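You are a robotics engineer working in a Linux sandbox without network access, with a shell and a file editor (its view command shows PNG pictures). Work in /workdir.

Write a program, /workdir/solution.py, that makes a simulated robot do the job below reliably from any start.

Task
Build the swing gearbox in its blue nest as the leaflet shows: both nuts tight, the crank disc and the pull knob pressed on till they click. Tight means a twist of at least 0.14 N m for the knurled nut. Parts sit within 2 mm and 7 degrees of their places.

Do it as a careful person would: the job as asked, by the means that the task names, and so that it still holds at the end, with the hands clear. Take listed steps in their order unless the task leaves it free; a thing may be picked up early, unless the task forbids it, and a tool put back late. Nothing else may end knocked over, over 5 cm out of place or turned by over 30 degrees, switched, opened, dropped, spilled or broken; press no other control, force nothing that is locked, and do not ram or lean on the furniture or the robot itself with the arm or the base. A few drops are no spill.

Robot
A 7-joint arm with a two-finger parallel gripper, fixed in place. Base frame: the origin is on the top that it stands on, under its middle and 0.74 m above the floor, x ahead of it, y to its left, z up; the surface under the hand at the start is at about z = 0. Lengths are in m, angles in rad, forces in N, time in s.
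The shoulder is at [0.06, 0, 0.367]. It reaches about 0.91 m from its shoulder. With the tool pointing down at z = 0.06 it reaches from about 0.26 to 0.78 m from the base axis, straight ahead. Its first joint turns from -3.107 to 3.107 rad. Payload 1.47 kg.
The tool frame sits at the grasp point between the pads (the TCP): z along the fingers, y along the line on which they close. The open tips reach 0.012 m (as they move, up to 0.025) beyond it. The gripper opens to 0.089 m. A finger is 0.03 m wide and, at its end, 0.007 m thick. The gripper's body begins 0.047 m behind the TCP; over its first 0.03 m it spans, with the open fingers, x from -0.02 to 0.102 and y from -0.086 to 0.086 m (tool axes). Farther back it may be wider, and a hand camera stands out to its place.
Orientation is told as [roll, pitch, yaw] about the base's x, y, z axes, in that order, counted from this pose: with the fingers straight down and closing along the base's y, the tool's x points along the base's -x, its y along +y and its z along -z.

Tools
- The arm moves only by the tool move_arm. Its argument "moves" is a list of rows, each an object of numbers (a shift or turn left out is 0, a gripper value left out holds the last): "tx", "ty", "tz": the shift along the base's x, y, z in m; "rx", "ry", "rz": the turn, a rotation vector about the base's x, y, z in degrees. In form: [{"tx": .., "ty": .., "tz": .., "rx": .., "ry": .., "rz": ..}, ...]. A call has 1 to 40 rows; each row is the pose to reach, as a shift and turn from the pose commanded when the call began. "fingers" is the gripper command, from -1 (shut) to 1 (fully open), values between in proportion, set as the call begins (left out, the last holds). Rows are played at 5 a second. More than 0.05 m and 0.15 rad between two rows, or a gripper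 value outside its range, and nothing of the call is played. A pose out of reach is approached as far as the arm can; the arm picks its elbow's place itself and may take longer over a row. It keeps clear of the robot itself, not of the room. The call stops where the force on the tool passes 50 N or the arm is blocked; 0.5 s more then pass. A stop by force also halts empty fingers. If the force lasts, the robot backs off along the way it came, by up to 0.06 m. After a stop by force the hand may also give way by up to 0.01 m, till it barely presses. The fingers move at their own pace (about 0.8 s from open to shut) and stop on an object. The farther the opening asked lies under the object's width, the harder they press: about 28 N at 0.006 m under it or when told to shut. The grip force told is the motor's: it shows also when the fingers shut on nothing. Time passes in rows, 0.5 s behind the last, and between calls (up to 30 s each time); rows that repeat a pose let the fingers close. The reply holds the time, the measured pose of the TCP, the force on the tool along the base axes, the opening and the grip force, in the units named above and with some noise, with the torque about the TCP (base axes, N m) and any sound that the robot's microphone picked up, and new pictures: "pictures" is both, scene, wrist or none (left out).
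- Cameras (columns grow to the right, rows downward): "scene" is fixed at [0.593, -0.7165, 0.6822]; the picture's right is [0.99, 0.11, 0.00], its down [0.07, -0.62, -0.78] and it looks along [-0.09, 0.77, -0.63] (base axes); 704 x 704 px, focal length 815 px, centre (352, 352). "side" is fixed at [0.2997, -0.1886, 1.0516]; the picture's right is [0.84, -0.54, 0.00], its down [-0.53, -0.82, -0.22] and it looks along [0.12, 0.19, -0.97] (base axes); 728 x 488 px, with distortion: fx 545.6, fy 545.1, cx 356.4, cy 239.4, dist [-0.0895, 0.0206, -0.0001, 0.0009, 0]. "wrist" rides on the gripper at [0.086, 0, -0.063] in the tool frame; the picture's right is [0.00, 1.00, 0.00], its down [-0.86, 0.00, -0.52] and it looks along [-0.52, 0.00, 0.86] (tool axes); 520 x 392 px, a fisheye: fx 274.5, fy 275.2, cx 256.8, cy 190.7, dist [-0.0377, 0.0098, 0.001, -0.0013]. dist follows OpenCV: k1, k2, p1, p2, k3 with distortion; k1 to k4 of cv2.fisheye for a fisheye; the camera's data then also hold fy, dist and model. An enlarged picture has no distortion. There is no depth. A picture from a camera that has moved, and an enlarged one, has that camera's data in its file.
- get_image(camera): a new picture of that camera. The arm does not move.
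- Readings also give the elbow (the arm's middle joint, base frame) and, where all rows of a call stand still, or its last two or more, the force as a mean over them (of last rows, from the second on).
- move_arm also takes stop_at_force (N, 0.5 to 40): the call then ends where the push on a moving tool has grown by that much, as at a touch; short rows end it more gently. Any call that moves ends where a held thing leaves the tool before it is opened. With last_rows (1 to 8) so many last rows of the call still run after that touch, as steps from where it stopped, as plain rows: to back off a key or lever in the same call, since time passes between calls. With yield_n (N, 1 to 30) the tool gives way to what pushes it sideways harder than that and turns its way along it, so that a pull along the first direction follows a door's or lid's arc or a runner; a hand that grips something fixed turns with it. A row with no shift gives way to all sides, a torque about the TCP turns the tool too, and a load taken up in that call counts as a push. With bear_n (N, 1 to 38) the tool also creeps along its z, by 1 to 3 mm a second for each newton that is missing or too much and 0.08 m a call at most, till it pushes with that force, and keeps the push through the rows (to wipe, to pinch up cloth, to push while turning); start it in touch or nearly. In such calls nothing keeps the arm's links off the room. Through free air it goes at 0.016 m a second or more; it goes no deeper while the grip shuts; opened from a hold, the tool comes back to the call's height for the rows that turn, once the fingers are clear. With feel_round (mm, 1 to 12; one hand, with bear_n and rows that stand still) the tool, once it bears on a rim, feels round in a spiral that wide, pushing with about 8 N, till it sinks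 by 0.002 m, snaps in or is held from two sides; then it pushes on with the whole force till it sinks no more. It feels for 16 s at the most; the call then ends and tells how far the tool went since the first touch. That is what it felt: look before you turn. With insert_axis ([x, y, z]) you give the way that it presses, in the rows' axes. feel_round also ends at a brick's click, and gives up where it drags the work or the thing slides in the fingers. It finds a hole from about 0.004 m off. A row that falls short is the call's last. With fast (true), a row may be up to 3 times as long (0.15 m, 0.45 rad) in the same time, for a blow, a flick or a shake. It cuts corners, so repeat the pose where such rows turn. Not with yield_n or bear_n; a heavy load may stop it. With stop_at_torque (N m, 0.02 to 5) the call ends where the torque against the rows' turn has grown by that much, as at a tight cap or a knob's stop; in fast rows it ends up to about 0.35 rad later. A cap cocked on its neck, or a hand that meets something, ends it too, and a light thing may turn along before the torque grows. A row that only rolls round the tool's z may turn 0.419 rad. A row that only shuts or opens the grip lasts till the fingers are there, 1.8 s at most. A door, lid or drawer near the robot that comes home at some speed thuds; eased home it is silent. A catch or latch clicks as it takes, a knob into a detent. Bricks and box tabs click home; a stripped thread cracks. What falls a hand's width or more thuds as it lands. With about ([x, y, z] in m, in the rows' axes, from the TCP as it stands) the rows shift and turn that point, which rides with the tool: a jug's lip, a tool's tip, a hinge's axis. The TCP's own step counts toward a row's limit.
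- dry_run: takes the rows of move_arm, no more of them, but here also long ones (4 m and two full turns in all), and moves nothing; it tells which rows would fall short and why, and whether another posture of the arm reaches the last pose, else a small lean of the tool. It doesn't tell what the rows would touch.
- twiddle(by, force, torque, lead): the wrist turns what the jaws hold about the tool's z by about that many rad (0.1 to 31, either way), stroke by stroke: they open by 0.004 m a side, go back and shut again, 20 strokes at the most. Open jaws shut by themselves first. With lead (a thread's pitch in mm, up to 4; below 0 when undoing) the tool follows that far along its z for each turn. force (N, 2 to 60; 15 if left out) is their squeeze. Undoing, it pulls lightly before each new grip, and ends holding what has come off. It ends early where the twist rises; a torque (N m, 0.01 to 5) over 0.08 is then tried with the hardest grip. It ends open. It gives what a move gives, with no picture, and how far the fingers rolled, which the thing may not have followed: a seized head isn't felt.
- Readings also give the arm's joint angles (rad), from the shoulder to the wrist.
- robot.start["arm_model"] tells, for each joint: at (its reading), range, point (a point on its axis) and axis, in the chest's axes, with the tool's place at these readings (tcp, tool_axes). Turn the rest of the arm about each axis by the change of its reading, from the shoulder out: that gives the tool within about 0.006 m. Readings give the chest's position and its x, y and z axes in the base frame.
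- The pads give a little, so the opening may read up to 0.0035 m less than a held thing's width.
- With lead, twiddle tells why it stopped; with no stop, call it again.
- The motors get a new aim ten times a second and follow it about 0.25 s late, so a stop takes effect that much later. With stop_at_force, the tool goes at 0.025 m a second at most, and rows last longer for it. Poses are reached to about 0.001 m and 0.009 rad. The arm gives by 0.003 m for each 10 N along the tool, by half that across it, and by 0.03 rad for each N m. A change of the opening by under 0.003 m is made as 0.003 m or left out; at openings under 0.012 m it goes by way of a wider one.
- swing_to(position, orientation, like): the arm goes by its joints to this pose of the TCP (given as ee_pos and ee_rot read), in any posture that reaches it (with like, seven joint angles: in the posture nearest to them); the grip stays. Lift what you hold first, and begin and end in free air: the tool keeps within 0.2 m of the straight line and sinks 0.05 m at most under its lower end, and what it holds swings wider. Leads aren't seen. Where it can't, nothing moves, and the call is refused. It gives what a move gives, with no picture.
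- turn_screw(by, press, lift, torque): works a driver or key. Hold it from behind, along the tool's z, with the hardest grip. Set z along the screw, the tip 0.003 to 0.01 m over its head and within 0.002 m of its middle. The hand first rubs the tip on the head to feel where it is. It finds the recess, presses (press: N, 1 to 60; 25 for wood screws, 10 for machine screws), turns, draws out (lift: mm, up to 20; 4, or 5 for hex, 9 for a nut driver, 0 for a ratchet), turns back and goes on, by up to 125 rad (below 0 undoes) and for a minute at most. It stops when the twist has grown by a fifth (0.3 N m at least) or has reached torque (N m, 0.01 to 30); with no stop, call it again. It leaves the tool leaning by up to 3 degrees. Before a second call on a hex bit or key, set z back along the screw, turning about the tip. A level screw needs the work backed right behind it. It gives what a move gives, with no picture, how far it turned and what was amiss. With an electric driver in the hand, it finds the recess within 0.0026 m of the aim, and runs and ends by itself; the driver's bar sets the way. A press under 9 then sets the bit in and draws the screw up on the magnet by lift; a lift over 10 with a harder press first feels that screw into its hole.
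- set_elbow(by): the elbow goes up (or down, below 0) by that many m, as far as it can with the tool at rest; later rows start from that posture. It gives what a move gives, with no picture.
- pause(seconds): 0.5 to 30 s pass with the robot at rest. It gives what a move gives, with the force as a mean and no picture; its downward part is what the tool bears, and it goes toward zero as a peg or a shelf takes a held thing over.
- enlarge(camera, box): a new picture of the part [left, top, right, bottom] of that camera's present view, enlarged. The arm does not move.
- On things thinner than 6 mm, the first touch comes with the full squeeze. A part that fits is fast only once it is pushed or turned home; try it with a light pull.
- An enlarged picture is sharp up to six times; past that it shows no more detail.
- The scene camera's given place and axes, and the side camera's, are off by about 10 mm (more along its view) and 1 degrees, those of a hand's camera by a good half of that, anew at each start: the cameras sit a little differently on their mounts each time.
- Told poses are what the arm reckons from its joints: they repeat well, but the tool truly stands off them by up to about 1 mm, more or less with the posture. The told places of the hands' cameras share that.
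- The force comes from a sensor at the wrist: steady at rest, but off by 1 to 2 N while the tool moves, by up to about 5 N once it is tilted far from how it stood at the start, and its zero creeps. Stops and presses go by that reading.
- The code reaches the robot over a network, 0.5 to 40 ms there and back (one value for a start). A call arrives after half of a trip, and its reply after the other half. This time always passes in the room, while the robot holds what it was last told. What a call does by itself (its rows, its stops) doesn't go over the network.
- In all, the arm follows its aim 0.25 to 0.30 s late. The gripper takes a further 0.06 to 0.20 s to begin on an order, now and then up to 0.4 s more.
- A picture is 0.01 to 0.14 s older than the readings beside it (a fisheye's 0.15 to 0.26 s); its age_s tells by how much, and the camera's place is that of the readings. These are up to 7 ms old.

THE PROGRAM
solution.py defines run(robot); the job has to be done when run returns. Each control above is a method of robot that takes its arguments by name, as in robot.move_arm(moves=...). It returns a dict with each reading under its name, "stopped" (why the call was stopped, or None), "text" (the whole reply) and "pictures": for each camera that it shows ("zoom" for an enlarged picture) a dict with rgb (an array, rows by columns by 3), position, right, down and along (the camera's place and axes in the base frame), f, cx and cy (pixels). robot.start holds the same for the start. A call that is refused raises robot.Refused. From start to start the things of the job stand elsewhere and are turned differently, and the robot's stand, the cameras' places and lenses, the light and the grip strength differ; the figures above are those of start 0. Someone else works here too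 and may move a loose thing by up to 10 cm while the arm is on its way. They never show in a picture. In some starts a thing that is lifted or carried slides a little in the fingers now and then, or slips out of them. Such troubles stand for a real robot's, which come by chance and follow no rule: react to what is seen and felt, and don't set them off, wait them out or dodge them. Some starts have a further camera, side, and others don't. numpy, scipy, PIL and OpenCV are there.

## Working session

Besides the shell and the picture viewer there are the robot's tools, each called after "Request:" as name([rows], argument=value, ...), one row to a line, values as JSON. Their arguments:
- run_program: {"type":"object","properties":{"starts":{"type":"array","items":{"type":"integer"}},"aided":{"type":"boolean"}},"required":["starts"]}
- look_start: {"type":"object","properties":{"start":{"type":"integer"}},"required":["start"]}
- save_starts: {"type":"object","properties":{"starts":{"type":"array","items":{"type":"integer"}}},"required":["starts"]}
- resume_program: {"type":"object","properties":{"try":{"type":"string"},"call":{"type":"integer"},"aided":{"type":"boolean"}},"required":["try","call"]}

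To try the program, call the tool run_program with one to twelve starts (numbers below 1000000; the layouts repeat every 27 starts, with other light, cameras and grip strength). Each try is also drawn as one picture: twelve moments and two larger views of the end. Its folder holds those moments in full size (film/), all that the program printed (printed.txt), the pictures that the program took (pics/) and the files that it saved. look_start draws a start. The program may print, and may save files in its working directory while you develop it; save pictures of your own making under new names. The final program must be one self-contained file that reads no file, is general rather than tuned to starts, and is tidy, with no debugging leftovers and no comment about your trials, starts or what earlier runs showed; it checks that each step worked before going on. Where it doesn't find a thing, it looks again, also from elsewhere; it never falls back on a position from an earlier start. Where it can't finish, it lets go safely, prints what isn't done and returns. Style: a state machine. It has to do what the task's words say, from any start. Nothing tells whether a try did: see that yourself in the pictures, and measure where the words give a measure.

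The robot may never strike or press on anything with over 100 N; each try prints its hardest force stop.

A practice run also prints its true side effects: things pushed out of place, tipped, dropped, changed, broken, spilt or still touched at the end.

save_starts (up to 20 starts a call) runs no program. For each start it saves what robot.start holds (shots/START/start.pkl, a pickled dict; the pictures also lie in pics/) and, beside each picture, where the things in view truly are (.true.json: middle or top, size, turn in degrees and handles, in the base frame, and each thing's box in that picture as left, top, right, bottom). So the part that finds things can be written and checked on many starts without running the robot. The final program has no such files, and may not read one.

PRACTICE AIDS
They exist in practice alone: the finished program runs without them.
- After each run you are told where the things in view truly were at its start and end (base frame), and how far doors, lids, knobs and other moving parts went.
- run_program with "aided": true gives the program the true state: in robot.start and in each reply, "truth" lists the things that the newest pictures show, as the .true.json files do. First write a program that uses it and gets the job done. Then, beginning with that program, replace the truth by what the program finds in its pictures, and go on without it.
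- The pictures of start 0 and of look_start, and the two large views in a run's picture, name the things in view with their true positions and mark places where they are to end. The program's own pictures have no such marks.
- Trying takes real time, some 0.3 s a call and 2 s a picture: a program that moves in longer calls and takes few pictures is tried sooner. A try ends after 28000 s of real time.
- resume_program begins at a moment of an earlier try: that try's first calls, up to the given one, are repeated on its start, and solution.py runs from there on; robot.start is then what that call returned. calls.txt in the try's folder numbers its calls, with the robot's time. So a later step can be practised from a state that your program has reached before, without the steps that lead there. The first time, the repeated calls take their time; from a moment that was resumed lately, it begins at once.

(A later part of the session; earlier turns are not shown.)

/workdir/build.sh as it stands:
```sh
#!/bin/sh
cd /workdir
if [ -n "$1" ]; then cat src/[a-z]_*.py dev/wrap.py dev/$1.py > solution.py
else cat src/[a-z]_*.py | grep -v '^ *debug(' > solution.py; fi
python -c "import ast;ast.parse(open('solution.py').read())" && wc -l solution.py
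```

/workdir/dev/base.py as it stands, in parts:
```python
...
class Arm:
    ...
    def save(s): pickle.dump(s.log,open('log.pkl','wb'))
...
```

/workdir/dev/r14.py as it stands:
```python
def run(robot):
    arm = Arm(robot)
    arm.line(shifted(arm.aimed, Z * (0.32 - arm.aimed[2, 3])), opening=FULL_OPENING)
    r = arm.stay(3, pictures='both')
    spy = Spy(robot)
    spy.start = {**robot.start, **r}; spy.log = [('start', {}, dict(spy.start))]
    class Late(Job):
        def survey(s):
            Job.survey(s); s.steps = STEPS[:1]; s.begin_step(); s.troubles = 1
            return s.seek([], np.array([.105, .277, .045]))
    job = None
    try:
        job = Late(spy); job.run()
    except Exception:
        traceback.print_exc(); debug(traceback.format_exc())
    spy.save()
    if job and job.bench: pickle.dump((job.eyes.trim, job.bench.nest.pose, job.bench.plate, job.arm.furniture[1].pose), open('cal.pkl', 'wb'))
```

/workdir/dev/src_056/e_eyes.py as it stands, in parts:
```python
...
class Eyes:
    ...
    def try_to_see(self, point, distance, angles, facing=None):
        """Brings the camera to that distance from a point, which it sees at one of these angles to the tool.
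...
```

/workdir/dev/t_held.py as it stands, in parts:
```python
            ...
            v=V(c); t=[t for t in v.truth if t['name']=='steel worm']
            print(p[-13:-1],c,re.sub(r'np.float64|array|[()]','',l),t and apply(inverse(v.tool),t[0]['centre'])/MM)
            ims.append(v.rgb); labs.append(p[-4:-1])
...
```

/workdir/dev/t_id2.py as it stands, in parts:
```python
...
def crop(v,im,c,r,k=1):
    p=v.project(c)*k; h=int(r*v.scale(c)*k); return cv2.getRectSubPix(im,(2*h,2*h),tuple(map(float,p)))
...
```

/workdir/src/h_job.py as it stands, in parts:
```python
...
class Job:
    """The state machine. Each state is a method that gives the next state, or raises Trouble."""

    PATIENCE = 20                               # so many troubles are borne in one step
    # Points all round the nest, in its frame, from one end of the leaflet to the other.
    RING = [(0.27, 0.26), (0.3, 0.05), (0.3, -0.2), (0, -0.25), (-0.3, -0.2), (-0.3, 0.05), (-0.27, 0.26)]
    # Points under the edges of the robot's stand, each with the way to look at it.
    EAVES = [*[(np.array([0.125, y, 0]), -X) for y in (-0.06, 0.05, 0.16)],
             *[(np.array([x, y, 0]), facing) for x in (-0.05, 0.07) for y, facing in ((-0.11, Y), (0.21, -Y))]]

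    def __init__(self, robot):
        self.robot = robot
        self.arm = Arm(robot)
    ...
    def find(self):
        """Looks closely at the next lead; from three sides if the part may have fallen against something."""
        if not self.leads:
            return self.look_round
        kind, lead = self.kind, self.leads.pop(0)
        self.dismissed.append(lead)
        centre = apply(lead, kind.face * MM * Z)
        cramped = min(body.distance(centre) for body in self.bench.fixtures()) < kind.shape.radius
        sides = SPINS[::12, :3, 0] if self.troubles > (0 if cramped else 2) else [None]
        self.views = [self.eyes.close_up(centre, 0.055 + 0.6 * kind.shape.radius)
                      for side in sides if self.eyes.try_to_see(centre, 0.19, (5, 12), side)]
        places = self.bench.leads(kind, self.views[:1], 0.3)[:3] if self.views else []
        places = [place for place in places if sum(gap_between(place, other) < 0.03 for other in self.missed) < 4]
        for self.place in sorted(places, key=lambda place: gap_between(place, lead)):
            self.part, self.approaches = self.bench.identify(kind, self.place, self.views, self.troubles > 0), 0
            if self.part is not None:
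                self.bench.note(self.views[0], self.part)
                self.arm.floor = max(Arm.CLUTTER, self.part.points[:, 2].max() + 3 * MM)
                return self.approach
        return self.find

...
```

```bash
cd /workdir && cat > /tmp/e.py <<'E'
from dev.sub import sub
sub('h_job.py',[
('''    # Points all round the nest,''','''    CLOSE_LOOKS = [(0.19, (5, 12)), (0.22, (20, 30))]       # from how far and at what angles, best first
    # Points all round the nest,'''),
('''                      for side in sides if self.eyes.try_to_see(centre, 0.19, (5, 12), side)]
''','''                      for side in sides if any(self.eyes.try_to_see(centre, *how, side) for how in self.CLOSE_LOOKS)]
''')])
E
./py /tmp/e.py && sed -i 's/s.troubles = 1$/s.troubles = 1; s.PATIENCE = 9/' dev/r14.py && ./build.sh r14
```

```text
2088 solution.py
```

Request:
resume_program(try="066_start487", call=25)

```text
start 487: the program ran to its end; ended at 245 s after 150 calls; force stops 0; side effects: none; picture: runs/069_start487/film.png
truly, at the start (base frame, m): crank gear middle [0.006, 0.28, 0.017], turned -156.0 degrees; idler gear middle [0.212, 0.413, 0.01], turned -90.0 degrees; worm gear middle [0.338, 0.385, 0.018], turned 177.0 degrees; steel worm middle [0.105, 0.277, 0.004], turned -55.0 degrees; gearbox cover middle [0.543, 0.289, 0.014], turned -12.0 degrees; knurled nut middle [0.512, 0.212, 0.006], turned -75.0 degrees; knurled nut middle [0.4, 0.349, 0.006], turned 173.0 degrees; crank disc middle [0.665, 0.364, 0.009], turned 142.0 degrees; pull knob middle [0.603, 0.092, 0.01], turned -132.0 degrees; gearbox plate middle [0.357, 0.257, 0.028], turned -7.0 degrees; gearbox leaflet middle [0.388, 0.533, 0.133], turned -7.0 degrees
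truly, at the end (base frame, m): crank gear middle [0.006, 0.28, 0.017], turned -156.0 degrees; idler gear middle [0.212, 0.413, 0.01], turned -90.0 degrees; worm gear middle [0.338, 0.385, 0.018], turned 177.0 degrees; steel worm middle [0.312, 0.262, 0.028], turned 174.0 degrees; gearbox cover middle [0.543, 0.289, 0.014], turned -12.0 degrees; knurled nut middle [0.512, 0.212, 0.006], turned -75.0 degrees; knurled nut middle [0.4, 0.349, 0.006], turned 173.0 degrees; crank disc middle [0.665, 0.364, 0.009], turned 142.0 degrees; pull knob middle [0.603, 0.092, 0.01], turned -132.0 degrees; gearbox plate middle [0.357, 0.257, 0.028], turned -7.0 degrees; gearbox leaflet middle [0.388, 0.533, 0.133], turned -7.0 degrees
The gearbox is built.
```

```bash
cd /workdir && ./build.sh; d=$(ls -d runs/*_start487 | tail -1); grep -v -E "^  #|^sight|^held" $d/debug.txt | sed 's/STATE //; s/np.float64//g; s/steel worm \[\[.*\]\]//' | cut -c1-100 | head -50 | tr '\n' '|'
```

```text
2033 solution.py
start|survey|survey 0.6 [ 0.356  0.256 -0.001] -6.609181939493471 [-0.21  -0.042  0.006] [-0.893  0.967 -8.224]|STEP steel worm|find|look_round|find|identify  2 0.18 0.28 [0.016 0.277 0.004] 0|find|identify  7 0.33 0.16 [0.178 0.198 0.008] 0|identify  7 0.33 0.14 [0.183 0.234 0.01 ] 0|find|look_round|find|identify  2 0.31 0.38 [0.509 0.328 0.004] 0|identify  2 0.43 0.47 [0.481 0.292 0.005] 0|identify  2 0.4 0.32 [0.558 0.318 0.005] 0|find|identify  2 0.37 0.49 [0.484 0.293 0.005] 0|identify  2 0.32 0.38 [0.511 0.329 0.004] 0|identify  2 0.44 0.34 [0.527 0.264 0.004] 0|find|identify  2 0.23 0.28 [0.013 0.285 0.004] 0|find|identify  2 0.11 0.27 [0.327 0.391 0.004] 0|find|look_round|find|find|find|look_round|find|identify  2 0.16 0.28 [0.331 0.375 0.004] 0|find|find|look_round|find|find|find|look_round|find|identify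  2 0.69 0.88 [0.124 0.154 0.004] 0|approach|grip 0.0048 30 10.0 39.89 [ 0.341  0.811  0.465  2.012 -0.112  1.427 -2.806]|identify  2 0.75 0.88 [0.124 0.154 0.005] 0|grasp|carry|set_down|find|identify  2 0.84 0.83 [0.363 0.134 0.005] 0|
```

```bash
cd /workdir && ./build.sh && awk 'length>120' solution.py | wc -l && cp solution.py dev/good_070.py.txt
```

```text
2033 solution.py
0
```

Request:
run_program(starts=[495,498,499,500,501,502,503,504,505,506,507,514])

```text
start 495: the program ran to its end; ended at 604 s after 282 calls; force stops 0; side effects: none; picture: runs/070_start495/film.png
truly, at the start (base frame, m): crank gear middle [0.404, -0.157, 0.017], turned 112.0 degrees; idler gear middle [0.407, -0.257, 0.01], turned -57.0 degrees; worm gear middle [0.317, 0.051, 0.018], turned 105.0 degrees; steel worm middle [0.481, -0.09, 0.004], turned 147.0 degrees; gearbox cover middle [0.378, -0.535, 0.014], turned 35.0 degrees; knurled nut middle [0.283, -0.222, 0.006], turned 131.0 degrees; knurled nut middle [0.221, -0.581, 0.006], turned -68.0 degrees; crank disc middle [0.316, -0.704, 0.009], turned -108.0 degrees; pull knob middle [0.282, -0.503, 0.01], turned -2.0 degrees; gearbox leaflet middle [0.569, -0.33, 0.133], turned -90.0 degrees
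truly, at the end (base frame, m): crank gear middle [0.288, -0.364, 0.031], turned 50.0 degrees; idler gear middle [0.288, -0.338, 0.024], turned -99.0 degrees; worm gear middle [0.288, -0.312, 0.032], turned 12.0 degrees; steel worm middle [0.287, -0.293, 0.028], turned 91.0 degrees; gearbox cover middle [0.288, -0.338, 0.027], turned -89.0 degrees; knurled nut middle [0.266, -0.329, 0.045], turned 92.0 degrees; knurled nut middle [0.308, -0.385, 0.045], turned -37.0 degrees; crank disc middle [0.288, -0.364, 0.049], turned -89.0 degrees; pull knob middle [0.288, -0.312, 0.052], turned 48.0 degrees; gearbox plate middle [0.288, -0.338, 0.028], turned -89.0 degrees; gearbox leaflet middle [0.569, -0.33, 0.133], turned -90.0 degrees
The gearbox is built.

start 498: the program ran to its end; ended at 635 s after 297 calls; force stops 0; side effects: none; picture: runs/070_start498/film.png
truly, at the start (base frame, m): crank gear middle [0.381, -0.342, 0.017], turned -6.0 degrees; idler gear middle [0.395, -0.102, 0.01], turned 62.0 degrees; worm gear middle [0.366, 0.105, 0.018], turned -18.0 degrees; steel worm middle [0.14, -0.233, 0.004], turned 146.0 degrees; gearbox cover middle [0.026, -0.544, 0.014], turned -164.0 degrees; knurled nut middle [0.189, -0.234, 0.006], turned -77.0 degrees; knurled nut middle [0.318, -0.406, 0.006], turned 140.0 degrees; crank disc middle [0.04, -0.294, 0.009], turned -56.0 degrees; pull knob middle [0.334, -0.17, 0.01], turned -160.0 degrees; gearbox plate middle [0.261, -0.248, 0.028], turned -90.0 degrees; gearbox leaflet middle [0.541, -0.246, 0.133], turned -92.0 degrees
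truly, at the end (base frame, m): crank gear middle [0.26, -0.274, 0.031], turned -26.0 degrees; idler gear middle [0.261, -0.248, 0.024], turned -7.0 degrees; worm gear middle [0.261, -0.222, 0.032], turned -130.0 degrees; steel worm middle [0.261, -0.203, 0.028], turned -91.0 degrees; gearbox cover middle [0.26, -0.248, 0.027], turned -90.0 degrees; knurled nut middle [0.239, -0.239, 0.045], turned -77.0 degrees; knurled nut middle [0.279, -0.295, 0.045], turned 147.0 degrees; crank disc middle [0.26, -0.274, 0.049], turned -93.0 degrees; pull knob middle [0.261, -0.222, 0.052], turned 170.0 degrees; gearbox plate middle [0.261, -0.248, 0.028], turned -90.0 degrees; gearbox leaflet middle [0.541, -0.246, 0.133], turned -92.0 degrees
insert: the steel worm slipped out of the fingers
The gearbox is built.

start 499: the program ran to its end; ended at 674 s after 312 calls; force stops 0; side effects: none; picture: runs/070_start499/film.png
truly, at the start (base frame, m): crank gear middle [0.895, -0.032, 0.017], turned -18.0 degrees; idler gear middle [0.755, -0.036, 0.01], turned 125.0 degrees; worm gear middle [0.637, 0.046, 0.018], turned -88.0 degrees; steel worm middle [0.629, 0.203, 0.004], turned 59.0 degrees; gearbox cover middle [0.428, 0.08, 0.014], turned -115.0 degrees; knurled nut middle [0.66, 0.268, 0.006], turned 163.0 degrees; knurled nut middle [0.58, 0.27, 0.006], turned -4.0 degrees; crank disc middle [0.74, 0.235, 0.009], turned -3.0 degrees; pull knob middle [0.592, 0.07, 0.01], turned 12.0 degrees
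truly, at the end (base frame, m): crank gear middle [0.747, 0.081, 0.031], turned -27.0 degrees; idler gear middle [0.773, 0.079, 0.024], turned 154.0 degrees; worm gear middle [0.799, 0.078, 0.032], turned 139.0 degrees; steel worm middle [0.817, 0.077, 0.028], turned -3.0 degrees; gearbox cover middle [0.773, 0.08, 0.027], turned 177.0 degrees; knurled nut middle [0.783, 0.101, 0.045], turned -176.0 degrees; knurled nut middle [0.725, 0.063, 0.045], turned 25.0 degrees; crank disc middle [0.747, 0.081, 0.049], turned 177.0 degrees; pull knob middle [0.799, 0.078, 0.052], turned 82.0 degrees; gearbox plate middle [0.773, 0.079, 0.028], turned 177.0 degrees; gearbox leaflet middle [0.76, -0.199, 0.133], turned 177.0 degrees
The gearbox is built.

start 500: the program ran to its end; ended at 689 s after 316 calls; force stops 0; side effects: none; picture: runs/070_start500/film.png
truly, at the start (base frame, m): crank gear middle [0.111, 0.349, 0.021], turned -122.0 degrees; idler gear middle [0.367, 0.361, 0.01], turned 24.0 degrees; worm gear middle [0.465, 0.364, 0.018], turned 38.0 degrees; steel worm middle [0.251, 0.347, 0.004], turned -87.0 degrees; gearbox cover middle [0.533, 0.159, 0.014], turned -60.0 degrees; knurled nut middle [0.613, 0.256, 0.006], turned -14.0 degrees; knurled nut middle [0.396, 0.057, 0.006], turned 146.0 degrees; crank disc middle [0.671, 0.002, 0.009], turned 115.0 degrees; pull knob middle [0.519, 0.303, 0.01], turned 34.0 degrees; gearbox leaflet middle [0.351, 0.522, 0.133], turned -5.0 degrees; gearbox plate middle [0.359, 0.237, 0.028], turned -5.0 degrees
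truly, at the end (base frame, m): crank gear middle [0.385, 0.235, 0.031], turned -116.0 degrees; idler gear middle [0.359, 0.237, 0.024], turned -5.0 degrees; worm gear middle [0.333, 0.24, 0.032], turned 53.0 degrees; steel worm middle [0.315, 0.241, 0.028], turned 175.0 degrees; gearbox cover middle [0.359, 0.237, 0.027], turned -5.0 degrees; knurled nut middle [0.408, 0.252, 0.045], turned 19.0 degrees; knurled nut middle [0.348, 0.217, 0.045], turned 174.0 degrees; crank disc middle [0.385, 0.235, 0.049], turned -5.0 degrees; pull knob middle [0.333, 0.24, 0.052], turned 4.0 degrees; gearbox plate middle [0.359, 0.237, 0.028], turned -5.0 degrees; gearbox leaflet middle [0.351, 0.522, 0.133], turned -5.0 degrees
approach: the black crank gear is no longer seen where it was
The gearbox is built.

start 501: the program ran to its end; ended at 620 s after 294 calls; force stops 0; side effects: none; picture: runs/070_start501/film.png
truly, at the start (base frame, m): crank gear middle [0.021, 0.315, 0.017], turned 110.0 degrees; idler gear middle [0.164, 0.404, 0.01], turned -87.0 degrees; worm gear middle [0.257, 0.296, 0.018], turned -113.0 degrees; steel worm middle [0.299, 0.218, 0.004], turned 74.0 degrees; gearbox cover middle [0.386, 0.173, 0.014], turned -6.0 degrees; knurled nut middle [0.337, 0.28, 0.006], turned 34.0 degrees; knurled nut middle [0.43, -0.069, 0.006], turned 116.0 degrees; crank disc middle [0.319, 0.012, 0.009], turned -7.0 degrees; pull knob middle [0.487, -0.106, 0.01], turned -154.0 degrees; gearbox plate middle [0.264, 0.141, 0.028], turned -41.0 degrees; gearbox leaflet middle [0.479, 0.33, 0.133], turned -41.0 degrees
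truly, at the end (base frame, m): crank gear middle [0.283, 0.125, 0.031], turned 109.0 degrees; idler gear middle [0.264, 0.142, 0.024], turned -168.0 degrees; worm gear middle [0.244, 0.159, 0.032], turned -161.0 degrees; steel worm middle [0.23, 0.172, 0.028], turned -41.0 degrees; gearbox cover middle [0.264, 0.142, 0.027], turned -41.0 degrees; knurled nut middle [0.243, 0.132, 0.045], turned 32.0 degrees; knurled nut middle [0.312, 0.125, 0.045], turned 134.0 degrees; crank disc middle [0.283, 0.125, 0.049], turned -42.0 degrees; pull knob middle [0.244, 0.159, 0.052], turned -133.0 degrees; gearbox plate middle [0.264, 0.142, 0.028], turned -41.0 degrees; gearbox leaflet middle [0.479, 0.33, 0.133], turned -41.0 degrees
The gearbox is built.

start 502: the program ran to its end; ended at 608 s after 281 calls; force stops 0; side effects: none; picture: runs/070_start502/film.png
truly, at the start (base frame, m): crank gear middle [0.246, 0.405, 0.017], turned -36.0 degrees; idler gear middle [0.168, 0.421, 0.01], turned 96.0 degrees; worm gear middle [0.067, 0.34, 0.024], turned 74.0 degrees; steel worm middle [0.336, 0.447, 0.004], turned -97.0 degrees; gearbox cover middle [0.658, 0.356, 0.014], turned -135.0 degrees; knurled nut middle [0.332, 0.4, 0.006], turned -91.0 degrees; knurled nut middle [0.367, 0.375, 0.006], turned 5.0 degrees; crank disc middle [0.37, 0.2, 0.009], turned -96.0 degrees; pull knob middle [0.472, 0.265, 0.01], turned 66.0 degrees; gearbox leaflet middle [0.337, 0.566, 0.133], turned -1.0 degrees; gearbox plate middle [0.334, 0.287, 0.028], turned -1.0 degrees
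truly, at the end (base frame, m): crank gear middle [0.36, 0.287, 0.031], turned -47.0 degrees; idler gear middle [0.334, 0.287, 0.024], turned 38.0 degrees; worm gear middle [0.308, 0.287, 0.032], turned -49.0 degrees; steel worm middle [0.29, 0.287, 0.028], turned -1.0 degrees; gearbox cover middle [0.334, 0.287, 0.027], turned -1.0 degrees; knurled nut middle [0.382, 0.305, 0.045], turned -131.0 degrees; knurled nut middle [0.325, 0.266, 0.045], turned -45.0 degrees; crank disc middle [0.36, 0.287, 0.049], turned 1.0 degrees; pull knob middle [0.308, 0.287, 0.052], turned 66.0 degrees; gearbox plate middle [0.334, 0.287, 0.028], turned -1.0 degrees; gearbox leaflet middle [0.337, 0.566, 0.133], turned -1.0 degrees
The gearbox is built.

start 503: the program ran to its end; ended at 686 s after 312 calls; force stops 0; side effects: none; picture: runs/070_start503/film.png
truly, at the start (base frame, m): crank gear middle [0.168, 0.782, 0.017], turned 25.0 degrees; idler gear middle [0.421, 0.536, 0.01], turned 180.0 degrees; worm gear middle [0.171, 0.389, 0.018], turned -167.0 degrees; steel worm middle [0.431, 0.632, 0.004], turned 60.0 degrees; gearbox cover middle [0.297, 0.093, 0.014], turned -158.0 degrees; knurled nut middle [0.394, 0.188, 0.006], turned -131.0 degrees; knurled nut middle [0.342, 0.301, 0.006], turned 113.0 degrees; crank disc middle [0.408, 0.36, 0.009], turned 145.0 degrees; pull knob middle [0.436, 0.269, 0.01], turned 18.0 degrees; gearbox plate middle [0.296, 0.454, 0.028], turned -89.0 degrees; gearbox leaflet middle [0.581, 0.476, 0.133], turned -90.0 degrees
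truly, at the end (base frame, m): crank gear middle [0.296, 0.428, 0.031], turned -121.0 degrees; idler gear middle [0.296, 0.454, 0.024], turned -109.0 degrees; worm gear middle [0.296, 0.48, 0.032], turned 128.0 degrees; steel worm middle [0.295, 0.499, 0.028], turned 91.0 degrees; gearbox cover middle [0.296, 0.454, 0.027], turned -89.0 degrees; knurled nut middle [0.274, 0.463, 0.045], turned -69.0 degrees; knurled nut middle [0.316, 0.407, 0.045], turned 134.0 degrees; crank disc middle [0.296, 0.428, 0.049], turned -89.0 degrees; pull knob middle [0.296, 0.48, 0.052], turned 79.0 degrees; gearbox plate middle [0.296, 0.454, 0.028], turned -89.0 degrees; gearbox leaflet middle [0.581, 0.476, 0.133], turned -90.0 degrees
carry: stopped on the way: the held thing left the tool; the commanded pose is now the measured one
The gearbox is built.

start 504: the program ran to its end; ended at 626 s after 292 calls; force stops 0; side effects: none; picture: runs/070_start504/film.png
truly, at the start (base frame, m): crank gear middle [0.435, 0.009, 0.017], turned -45.0 degrees; idler gear middle [0.312, 0.116, 0.01], turned 82.0 degrees; worm gear middle [0.177, 0.208, 0.024], turned 40.0 degrees; steel worm middle [0.396, -0.163, 0.004], turned -121.0 degrees; gearbox cover middle [0.573, -0.209, 0.014], turned 92.0 degrees; knurled nut middle [0.43, -0.102, 0.006], turned 66.0 degrees; knurled nut middle [0.264, -0.178, 0.006], turned 72.0 degrees; crank disc middle [0.411, -0.282, 0.009], turned 14.0 degrees; pull knob middle [0.402, 0.075, 0.01], turned 15.0 degrees; gearbox leaflet middle [0.514, 0.196, 0.133], turned -52.0 degrees; gearbox plate middle [0.309, 0.011, 0.028], turned -49.0 degrees
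truly, at the end (base frame, m): crank gear middle [0.326, -0.009, 0.031], turned -35.0 degrees; idler gear middle [0.31, 0.011, 0.024], turned 41.0 degrees; worm gear middle [0.293, 0.031, 0.032], turned -28.0 degrees; steel worm middle [0.28, 0.045, 0.028], turned -49.0 degrees; gearbox cover middle [0.31, 0.011, 0.027], turned -49.0 degrees; knurled nut middle [0.355, -0.012, 0.045], turned 39.0 degrees; knurled nut middle [0.287, 0.004, 0.045], turned 73.0 degrees; crank disc middle [0.326, -0.009, 0.049], turned -51.0 degrees; pull knob middle [0.293, 0.031, 0.052], turned 45.0 degrees; gearbox plate middle [0.31, 0.011, 0.028], turned -49.0 degrees; gearbox leaflet middle [0.514, 0.196, 0.133], turned -52.0 degrees
The gearbox is built.

start 505: the program ran to its end; ended at 746 s after 353 calls; force stops 0; side effects: none; picture: runs/070_start505/film.png
truly, at the start (base frame, m): crank gear middle [0.578, 0.544, 0.017], turned -159.0 degrees; idler gear middle [0.768, 0.386, 0.01], turned 160.0 degrees; worm gear middle [0.576, 0.255, 0.018], turned -150.0 degrees; steel worm middle [0.517, 0.238, 0.004], turned 49.0 degrees; gearbox cover middle [0.361, 0.12, 0.014], turned 130.0 degrees; knurled nut middle [0.456, 0.198, 0.006], turned 7.0 degrees; knurled nut middle [0.171, 0.21, 0.006], turned 135.0 degrees; crank disc middle [0.256, 0.155, 0.009], turned 34.0 degrees; pull knob middle [0.337, 0.305, 0.01], turned -28.0 degrees; gearbox leaflet middle [0.648, 0.102, 0.133], turned -131.0 degrees; gearbox plate middle [0.439, 0.286, 0.028], turned -131.0 degrees
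truly, at the end (base frame, m): crank gear middle [0.422, 0.266, 0.031], turned -131.0 degrees; idler gear middle [0.439, 0.286, 0.024], turned -158.0 degrees; worm gear middle [0.456, 0.305, 0.032], turned -171.0 degrees; steel worm middle [0.468, 0.319, 0.028], turned 49.0 degrees; gearbox cover middle [0.439, 0.286, 0.027], turned -131.0 degrees; knurled nut middle [0.422, 0.238, 0.045], turned -26.0 degrees; knurled nut middle [0.429, 0.307, 0.045], turned 147.0 degrees; crank disc middle [0.422, 0.266, 0.049], turned -131.0 degrees; pull knob middle [0.456, 0.305, 0.052], turned -43.0 degrees; gearbox plate middle [0.439, 0.286, 0.028], turned -131.0 degrees; gearbox leaflet middle [0.648, 0.102, 0.133], turned -131.0 degrees
approach: the crank disc is no longer seen where it was
The gearbox is built.

start 506: the program ran to its end; ended at 674 s after 304 calls; force stops 0; side effects: none; picture: runs/070_start506/film.png
truly, at the start (base frame, m): crank gear middle [0.504, -0.375, 0.017], turned -11.0 degrees; idler gear middle [0.745, -0.401, 0.01], turned 83.0 degrees; worm gear middle [0.774, -0.271, 0.018], turned -6.0 degrees; steel worm middle [0.239, -0.288, 0.004], turned -165.0 degrees; gearbox cover middle [0.335, -0.375, 0.014], turned 152.0 degrees; knurled nut middle [0.289, -0.189, 0.006], turned -113.0 degrees; knurled nut middle [0.208, -0.167, 0.006], turned -86.0 degrees; crank disc middle [0.192, -0.39, 0.009], turned 4.0 degrees; pull knob middle [0.146, -0.288, 0.01], turned -24.0 degrees; gearbox leaflet middle [0.342, -0.563, 0.133], turned 175.0 degrees; gearbox plate middle [0.418, -0.283, 0.028], turned 176.0 degrees
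truly, at the end (base frame, m): crank gear middle [0.391, -0.282, 0.031], turned -3.0 degrees; idler gear middle [0.417, -0.284, 0.024], turned 6.0 degrees; worm gear middle [0.443, -0.285, 0.032], turned -39.0 degrees; steel worm middle [0.462, -0.287, 0.028], turned 176.0 degrees; gearbox cover middle [0.417, -0.284, 0.027], turned 176.0 degrees; knurled nut middle [0.428, -0.263, 0.045], turned -151.0 degrees; knurled nut middle [0.369, -0.3, 0.045], turned -157.0 degrees; crank disc middle [0.391, -0.282, 0.049], turned 179.0 degrees; pull knob middle [0.443, -0.285, 0.052], turned 26.0 degrees; gearbox plate middle [0.417, -0.284, 0.028], turned 176.0 degrees; gearbox leaflet middle [0.342, -0.563, 0.133], turned 175.0 degrees
carry: the yellow idler gear slipped out of the fingers
The gearbox is built.

start 507: the program ran to its end; ended at 620 s after 291 calls; force stops 0; side effects: none; picture: runs/070_start507/film.png
truly, at the start (base frame, m): crank gear middle [0.509, 0.027, 0.017], turned -124.0 degrees; idler gear middle [0.178, 0.163, 0.01], turned 7.0 degrees; worm gear middle [0.377, 0.109, 0.024], turned -153.0 degrees; steel worm middle [0.296, 0.176, 0.01], turned -116.0 degrees; gearbox cover middle [0.574, -0.227, 0.014], turned -179.0 degrees; knurled nut middle [0.607, -0.112, 0.006], turned 14.0 degrees; knurled nut middle [0.631, -0.075, 0.006], turned 162.0 degrees; crank disc middle [0.561, -0.075, 0.009], turned -24.0 degrees; pull knob middle [0.561, -0.357, 0.01], turned 140.0 degrees; gearbox plate middle [0.448, -0.073, 0.028], turned -48.0 degrees
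truly, at the end (base frame, m): crank gear middle [0.466, -0.092, 0.031], turned -136.0 degrees; idler gear middle [0.449, -0.073, 0.024], turned 49.0 degrees; worm gear middle [0.431, -0.053, 0.032], turned 133.0 degrees; steel worm middle [0.419, -0.039, 0.028], turned 132.0 degrees; gearbox cover middle [0.448, -0.073, 0.027], turned -48.0 degrees; knurled nut middle [0.427, -0.081, 0.045], turned 4.0 degrees; knurled nut middle [0.494, -0.095, 0.045], turned 47.0 degrees; crank disc middle [0.466, -0.092, 0.049], turned -48.0 degrees; pull knob middle [0.431, -0.053, 0.052], turned 131.0 degrees; gearbox plate middle [0.449, -0.073, 0.028], turned -48.0 degrees; gearbox leaflet middle [0.642, 0.133, 0.133], turned -47.0 degrees
The gearbox is built.

start 514: the program ran to its end; ended at 627 s after 295 calls; force stops 0; side effects: none; picture: runs/070_start514/film.png
truly, at the start (base frame, m): crank gear middle [0.006, 0.28, 0.017], turned -156.0 degrees; idler gear middle [0.212, 0.413, 0.01], turned -90.0 degrees; worm gear middle [0.338, 0.385, 0.018], turned 177.0 degrees; steel worm middle [0.105, 0.277, 0.004], turned -55.0 degrees; gearbox cover middle [0.543, 0.289, 0.014], turned -12.0 degrees; knurled nut middle [0.512, 0.212, 0.006], turned -75.0 degrees; knurled nut middle [0.4, 0.349, 0.006], turned 173.0 degrees; crank disc middle [0.665, 0.364, 0.009], turned 142.0 degrees; pull knob middle [0.603, 0.093, 0.01], turned -132.0 degrees; gearbox leaflet middle [0.388, 0.534, 0.133], turned -7.0 degrees; gearbox plate middle [0.356, 0.257, 0.028], turned -7.0 degrees
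truly, at the end (base frame, m): crank gear middle [0.383, 0.254, 0.031], turned 86.0 degrees; idler gear middle [0.357, 0.257, 0.024], turned -131.0 degrees; worm gear middle [0.331, 0.26, 0.032], turned 173.0 degrees; steel worm middle [0.312, 0.263, 0.028], turned 174.0 degrees; gearbox cover middle [0.357, 0.257, 0.027], turned -7.0 degrees; knurled nut middle [0.406, 0.271, 0.045], turned -30.0 degrees; knurled nut middle [0.345, 0.237, 0.045], turned 171.0 degrees; crank disc middle [0.383, 0.254, 0.049], turned -6.0 degrees; pull knob middle [0.331, 0.26, 0.052], turned -102.0 degrees; gearbox plate middle [0.357, 0.257, 0.028], turned -7.0 degrees; gearbox leaflet middle [0.388, 0.534, 0.133], turned -7.0 degrees
The gearbox is built.
```

```bash
cd /workdir && python - <<'E'
import glob
from PIL import Image, ImageDraw
W=Image.new('RGB',(4*330,3*248))
for i,f in enumerate(sorted(glob.glob('runs/070_*/film.png'))):
    im=Image.open(f).convert('RGB').crop((694,600,1226,1000)).resize((330,248),Image.LANCZOS); ImageDraw.Draw(im).text((30,4),f.split('/')[1][4:],fill='white'); W.paste(im,(i%4*330,i//4*248))
W.save('/tmp/ends.png')
E
cmp solution.py runs/070_start495/solution.py && echo "same as tried"; grep -n -i -E "debug|pickle|open\(|truth|\.json|practice|start [0-9]" solution.py | head; grep -n -E "^(import|from) " solution.py | tr '\n' ' '
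```

```text
same as tried
9:import copy 10:import itertools 11:from dataclasses import dataclass, field 13:import cv2 14:import numpy as np 15:from scipy.optimize import least_squares, linprog 16:from scipy.spatial.transform import Rotation 
```

View /tmp/ends.png

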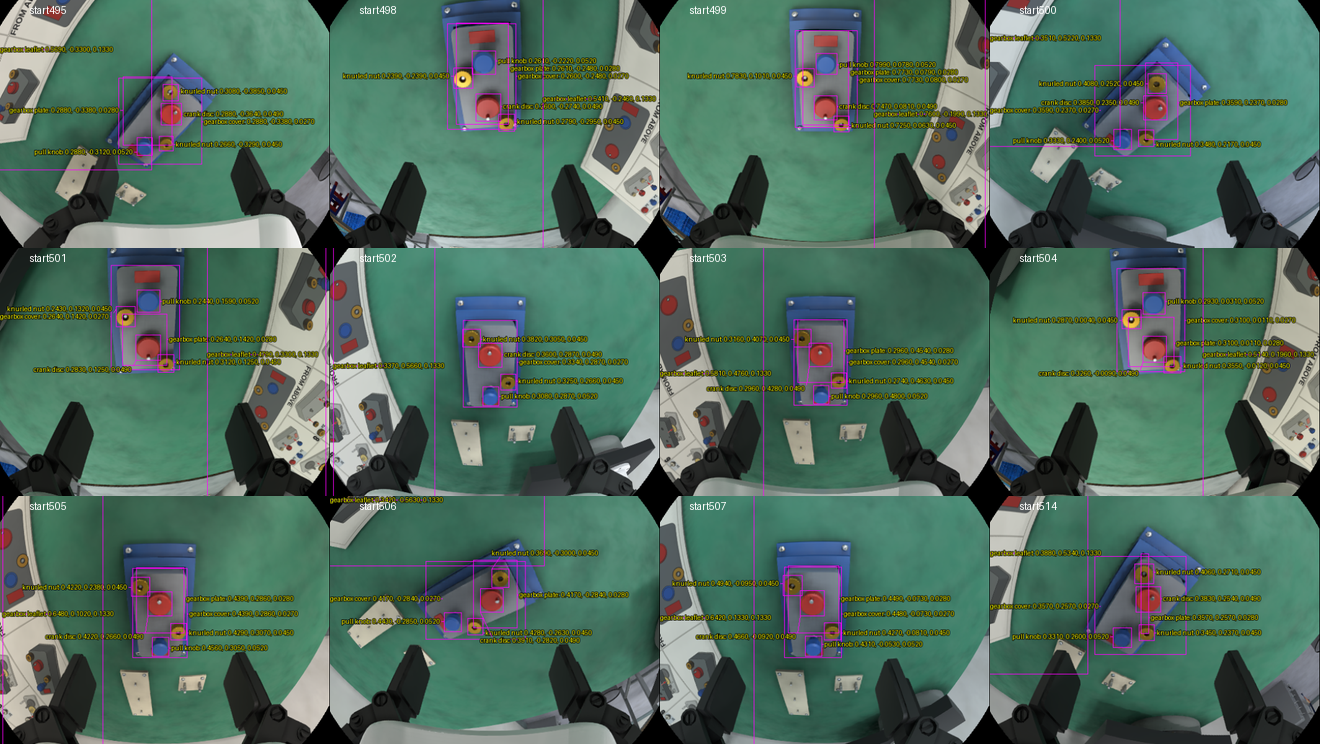

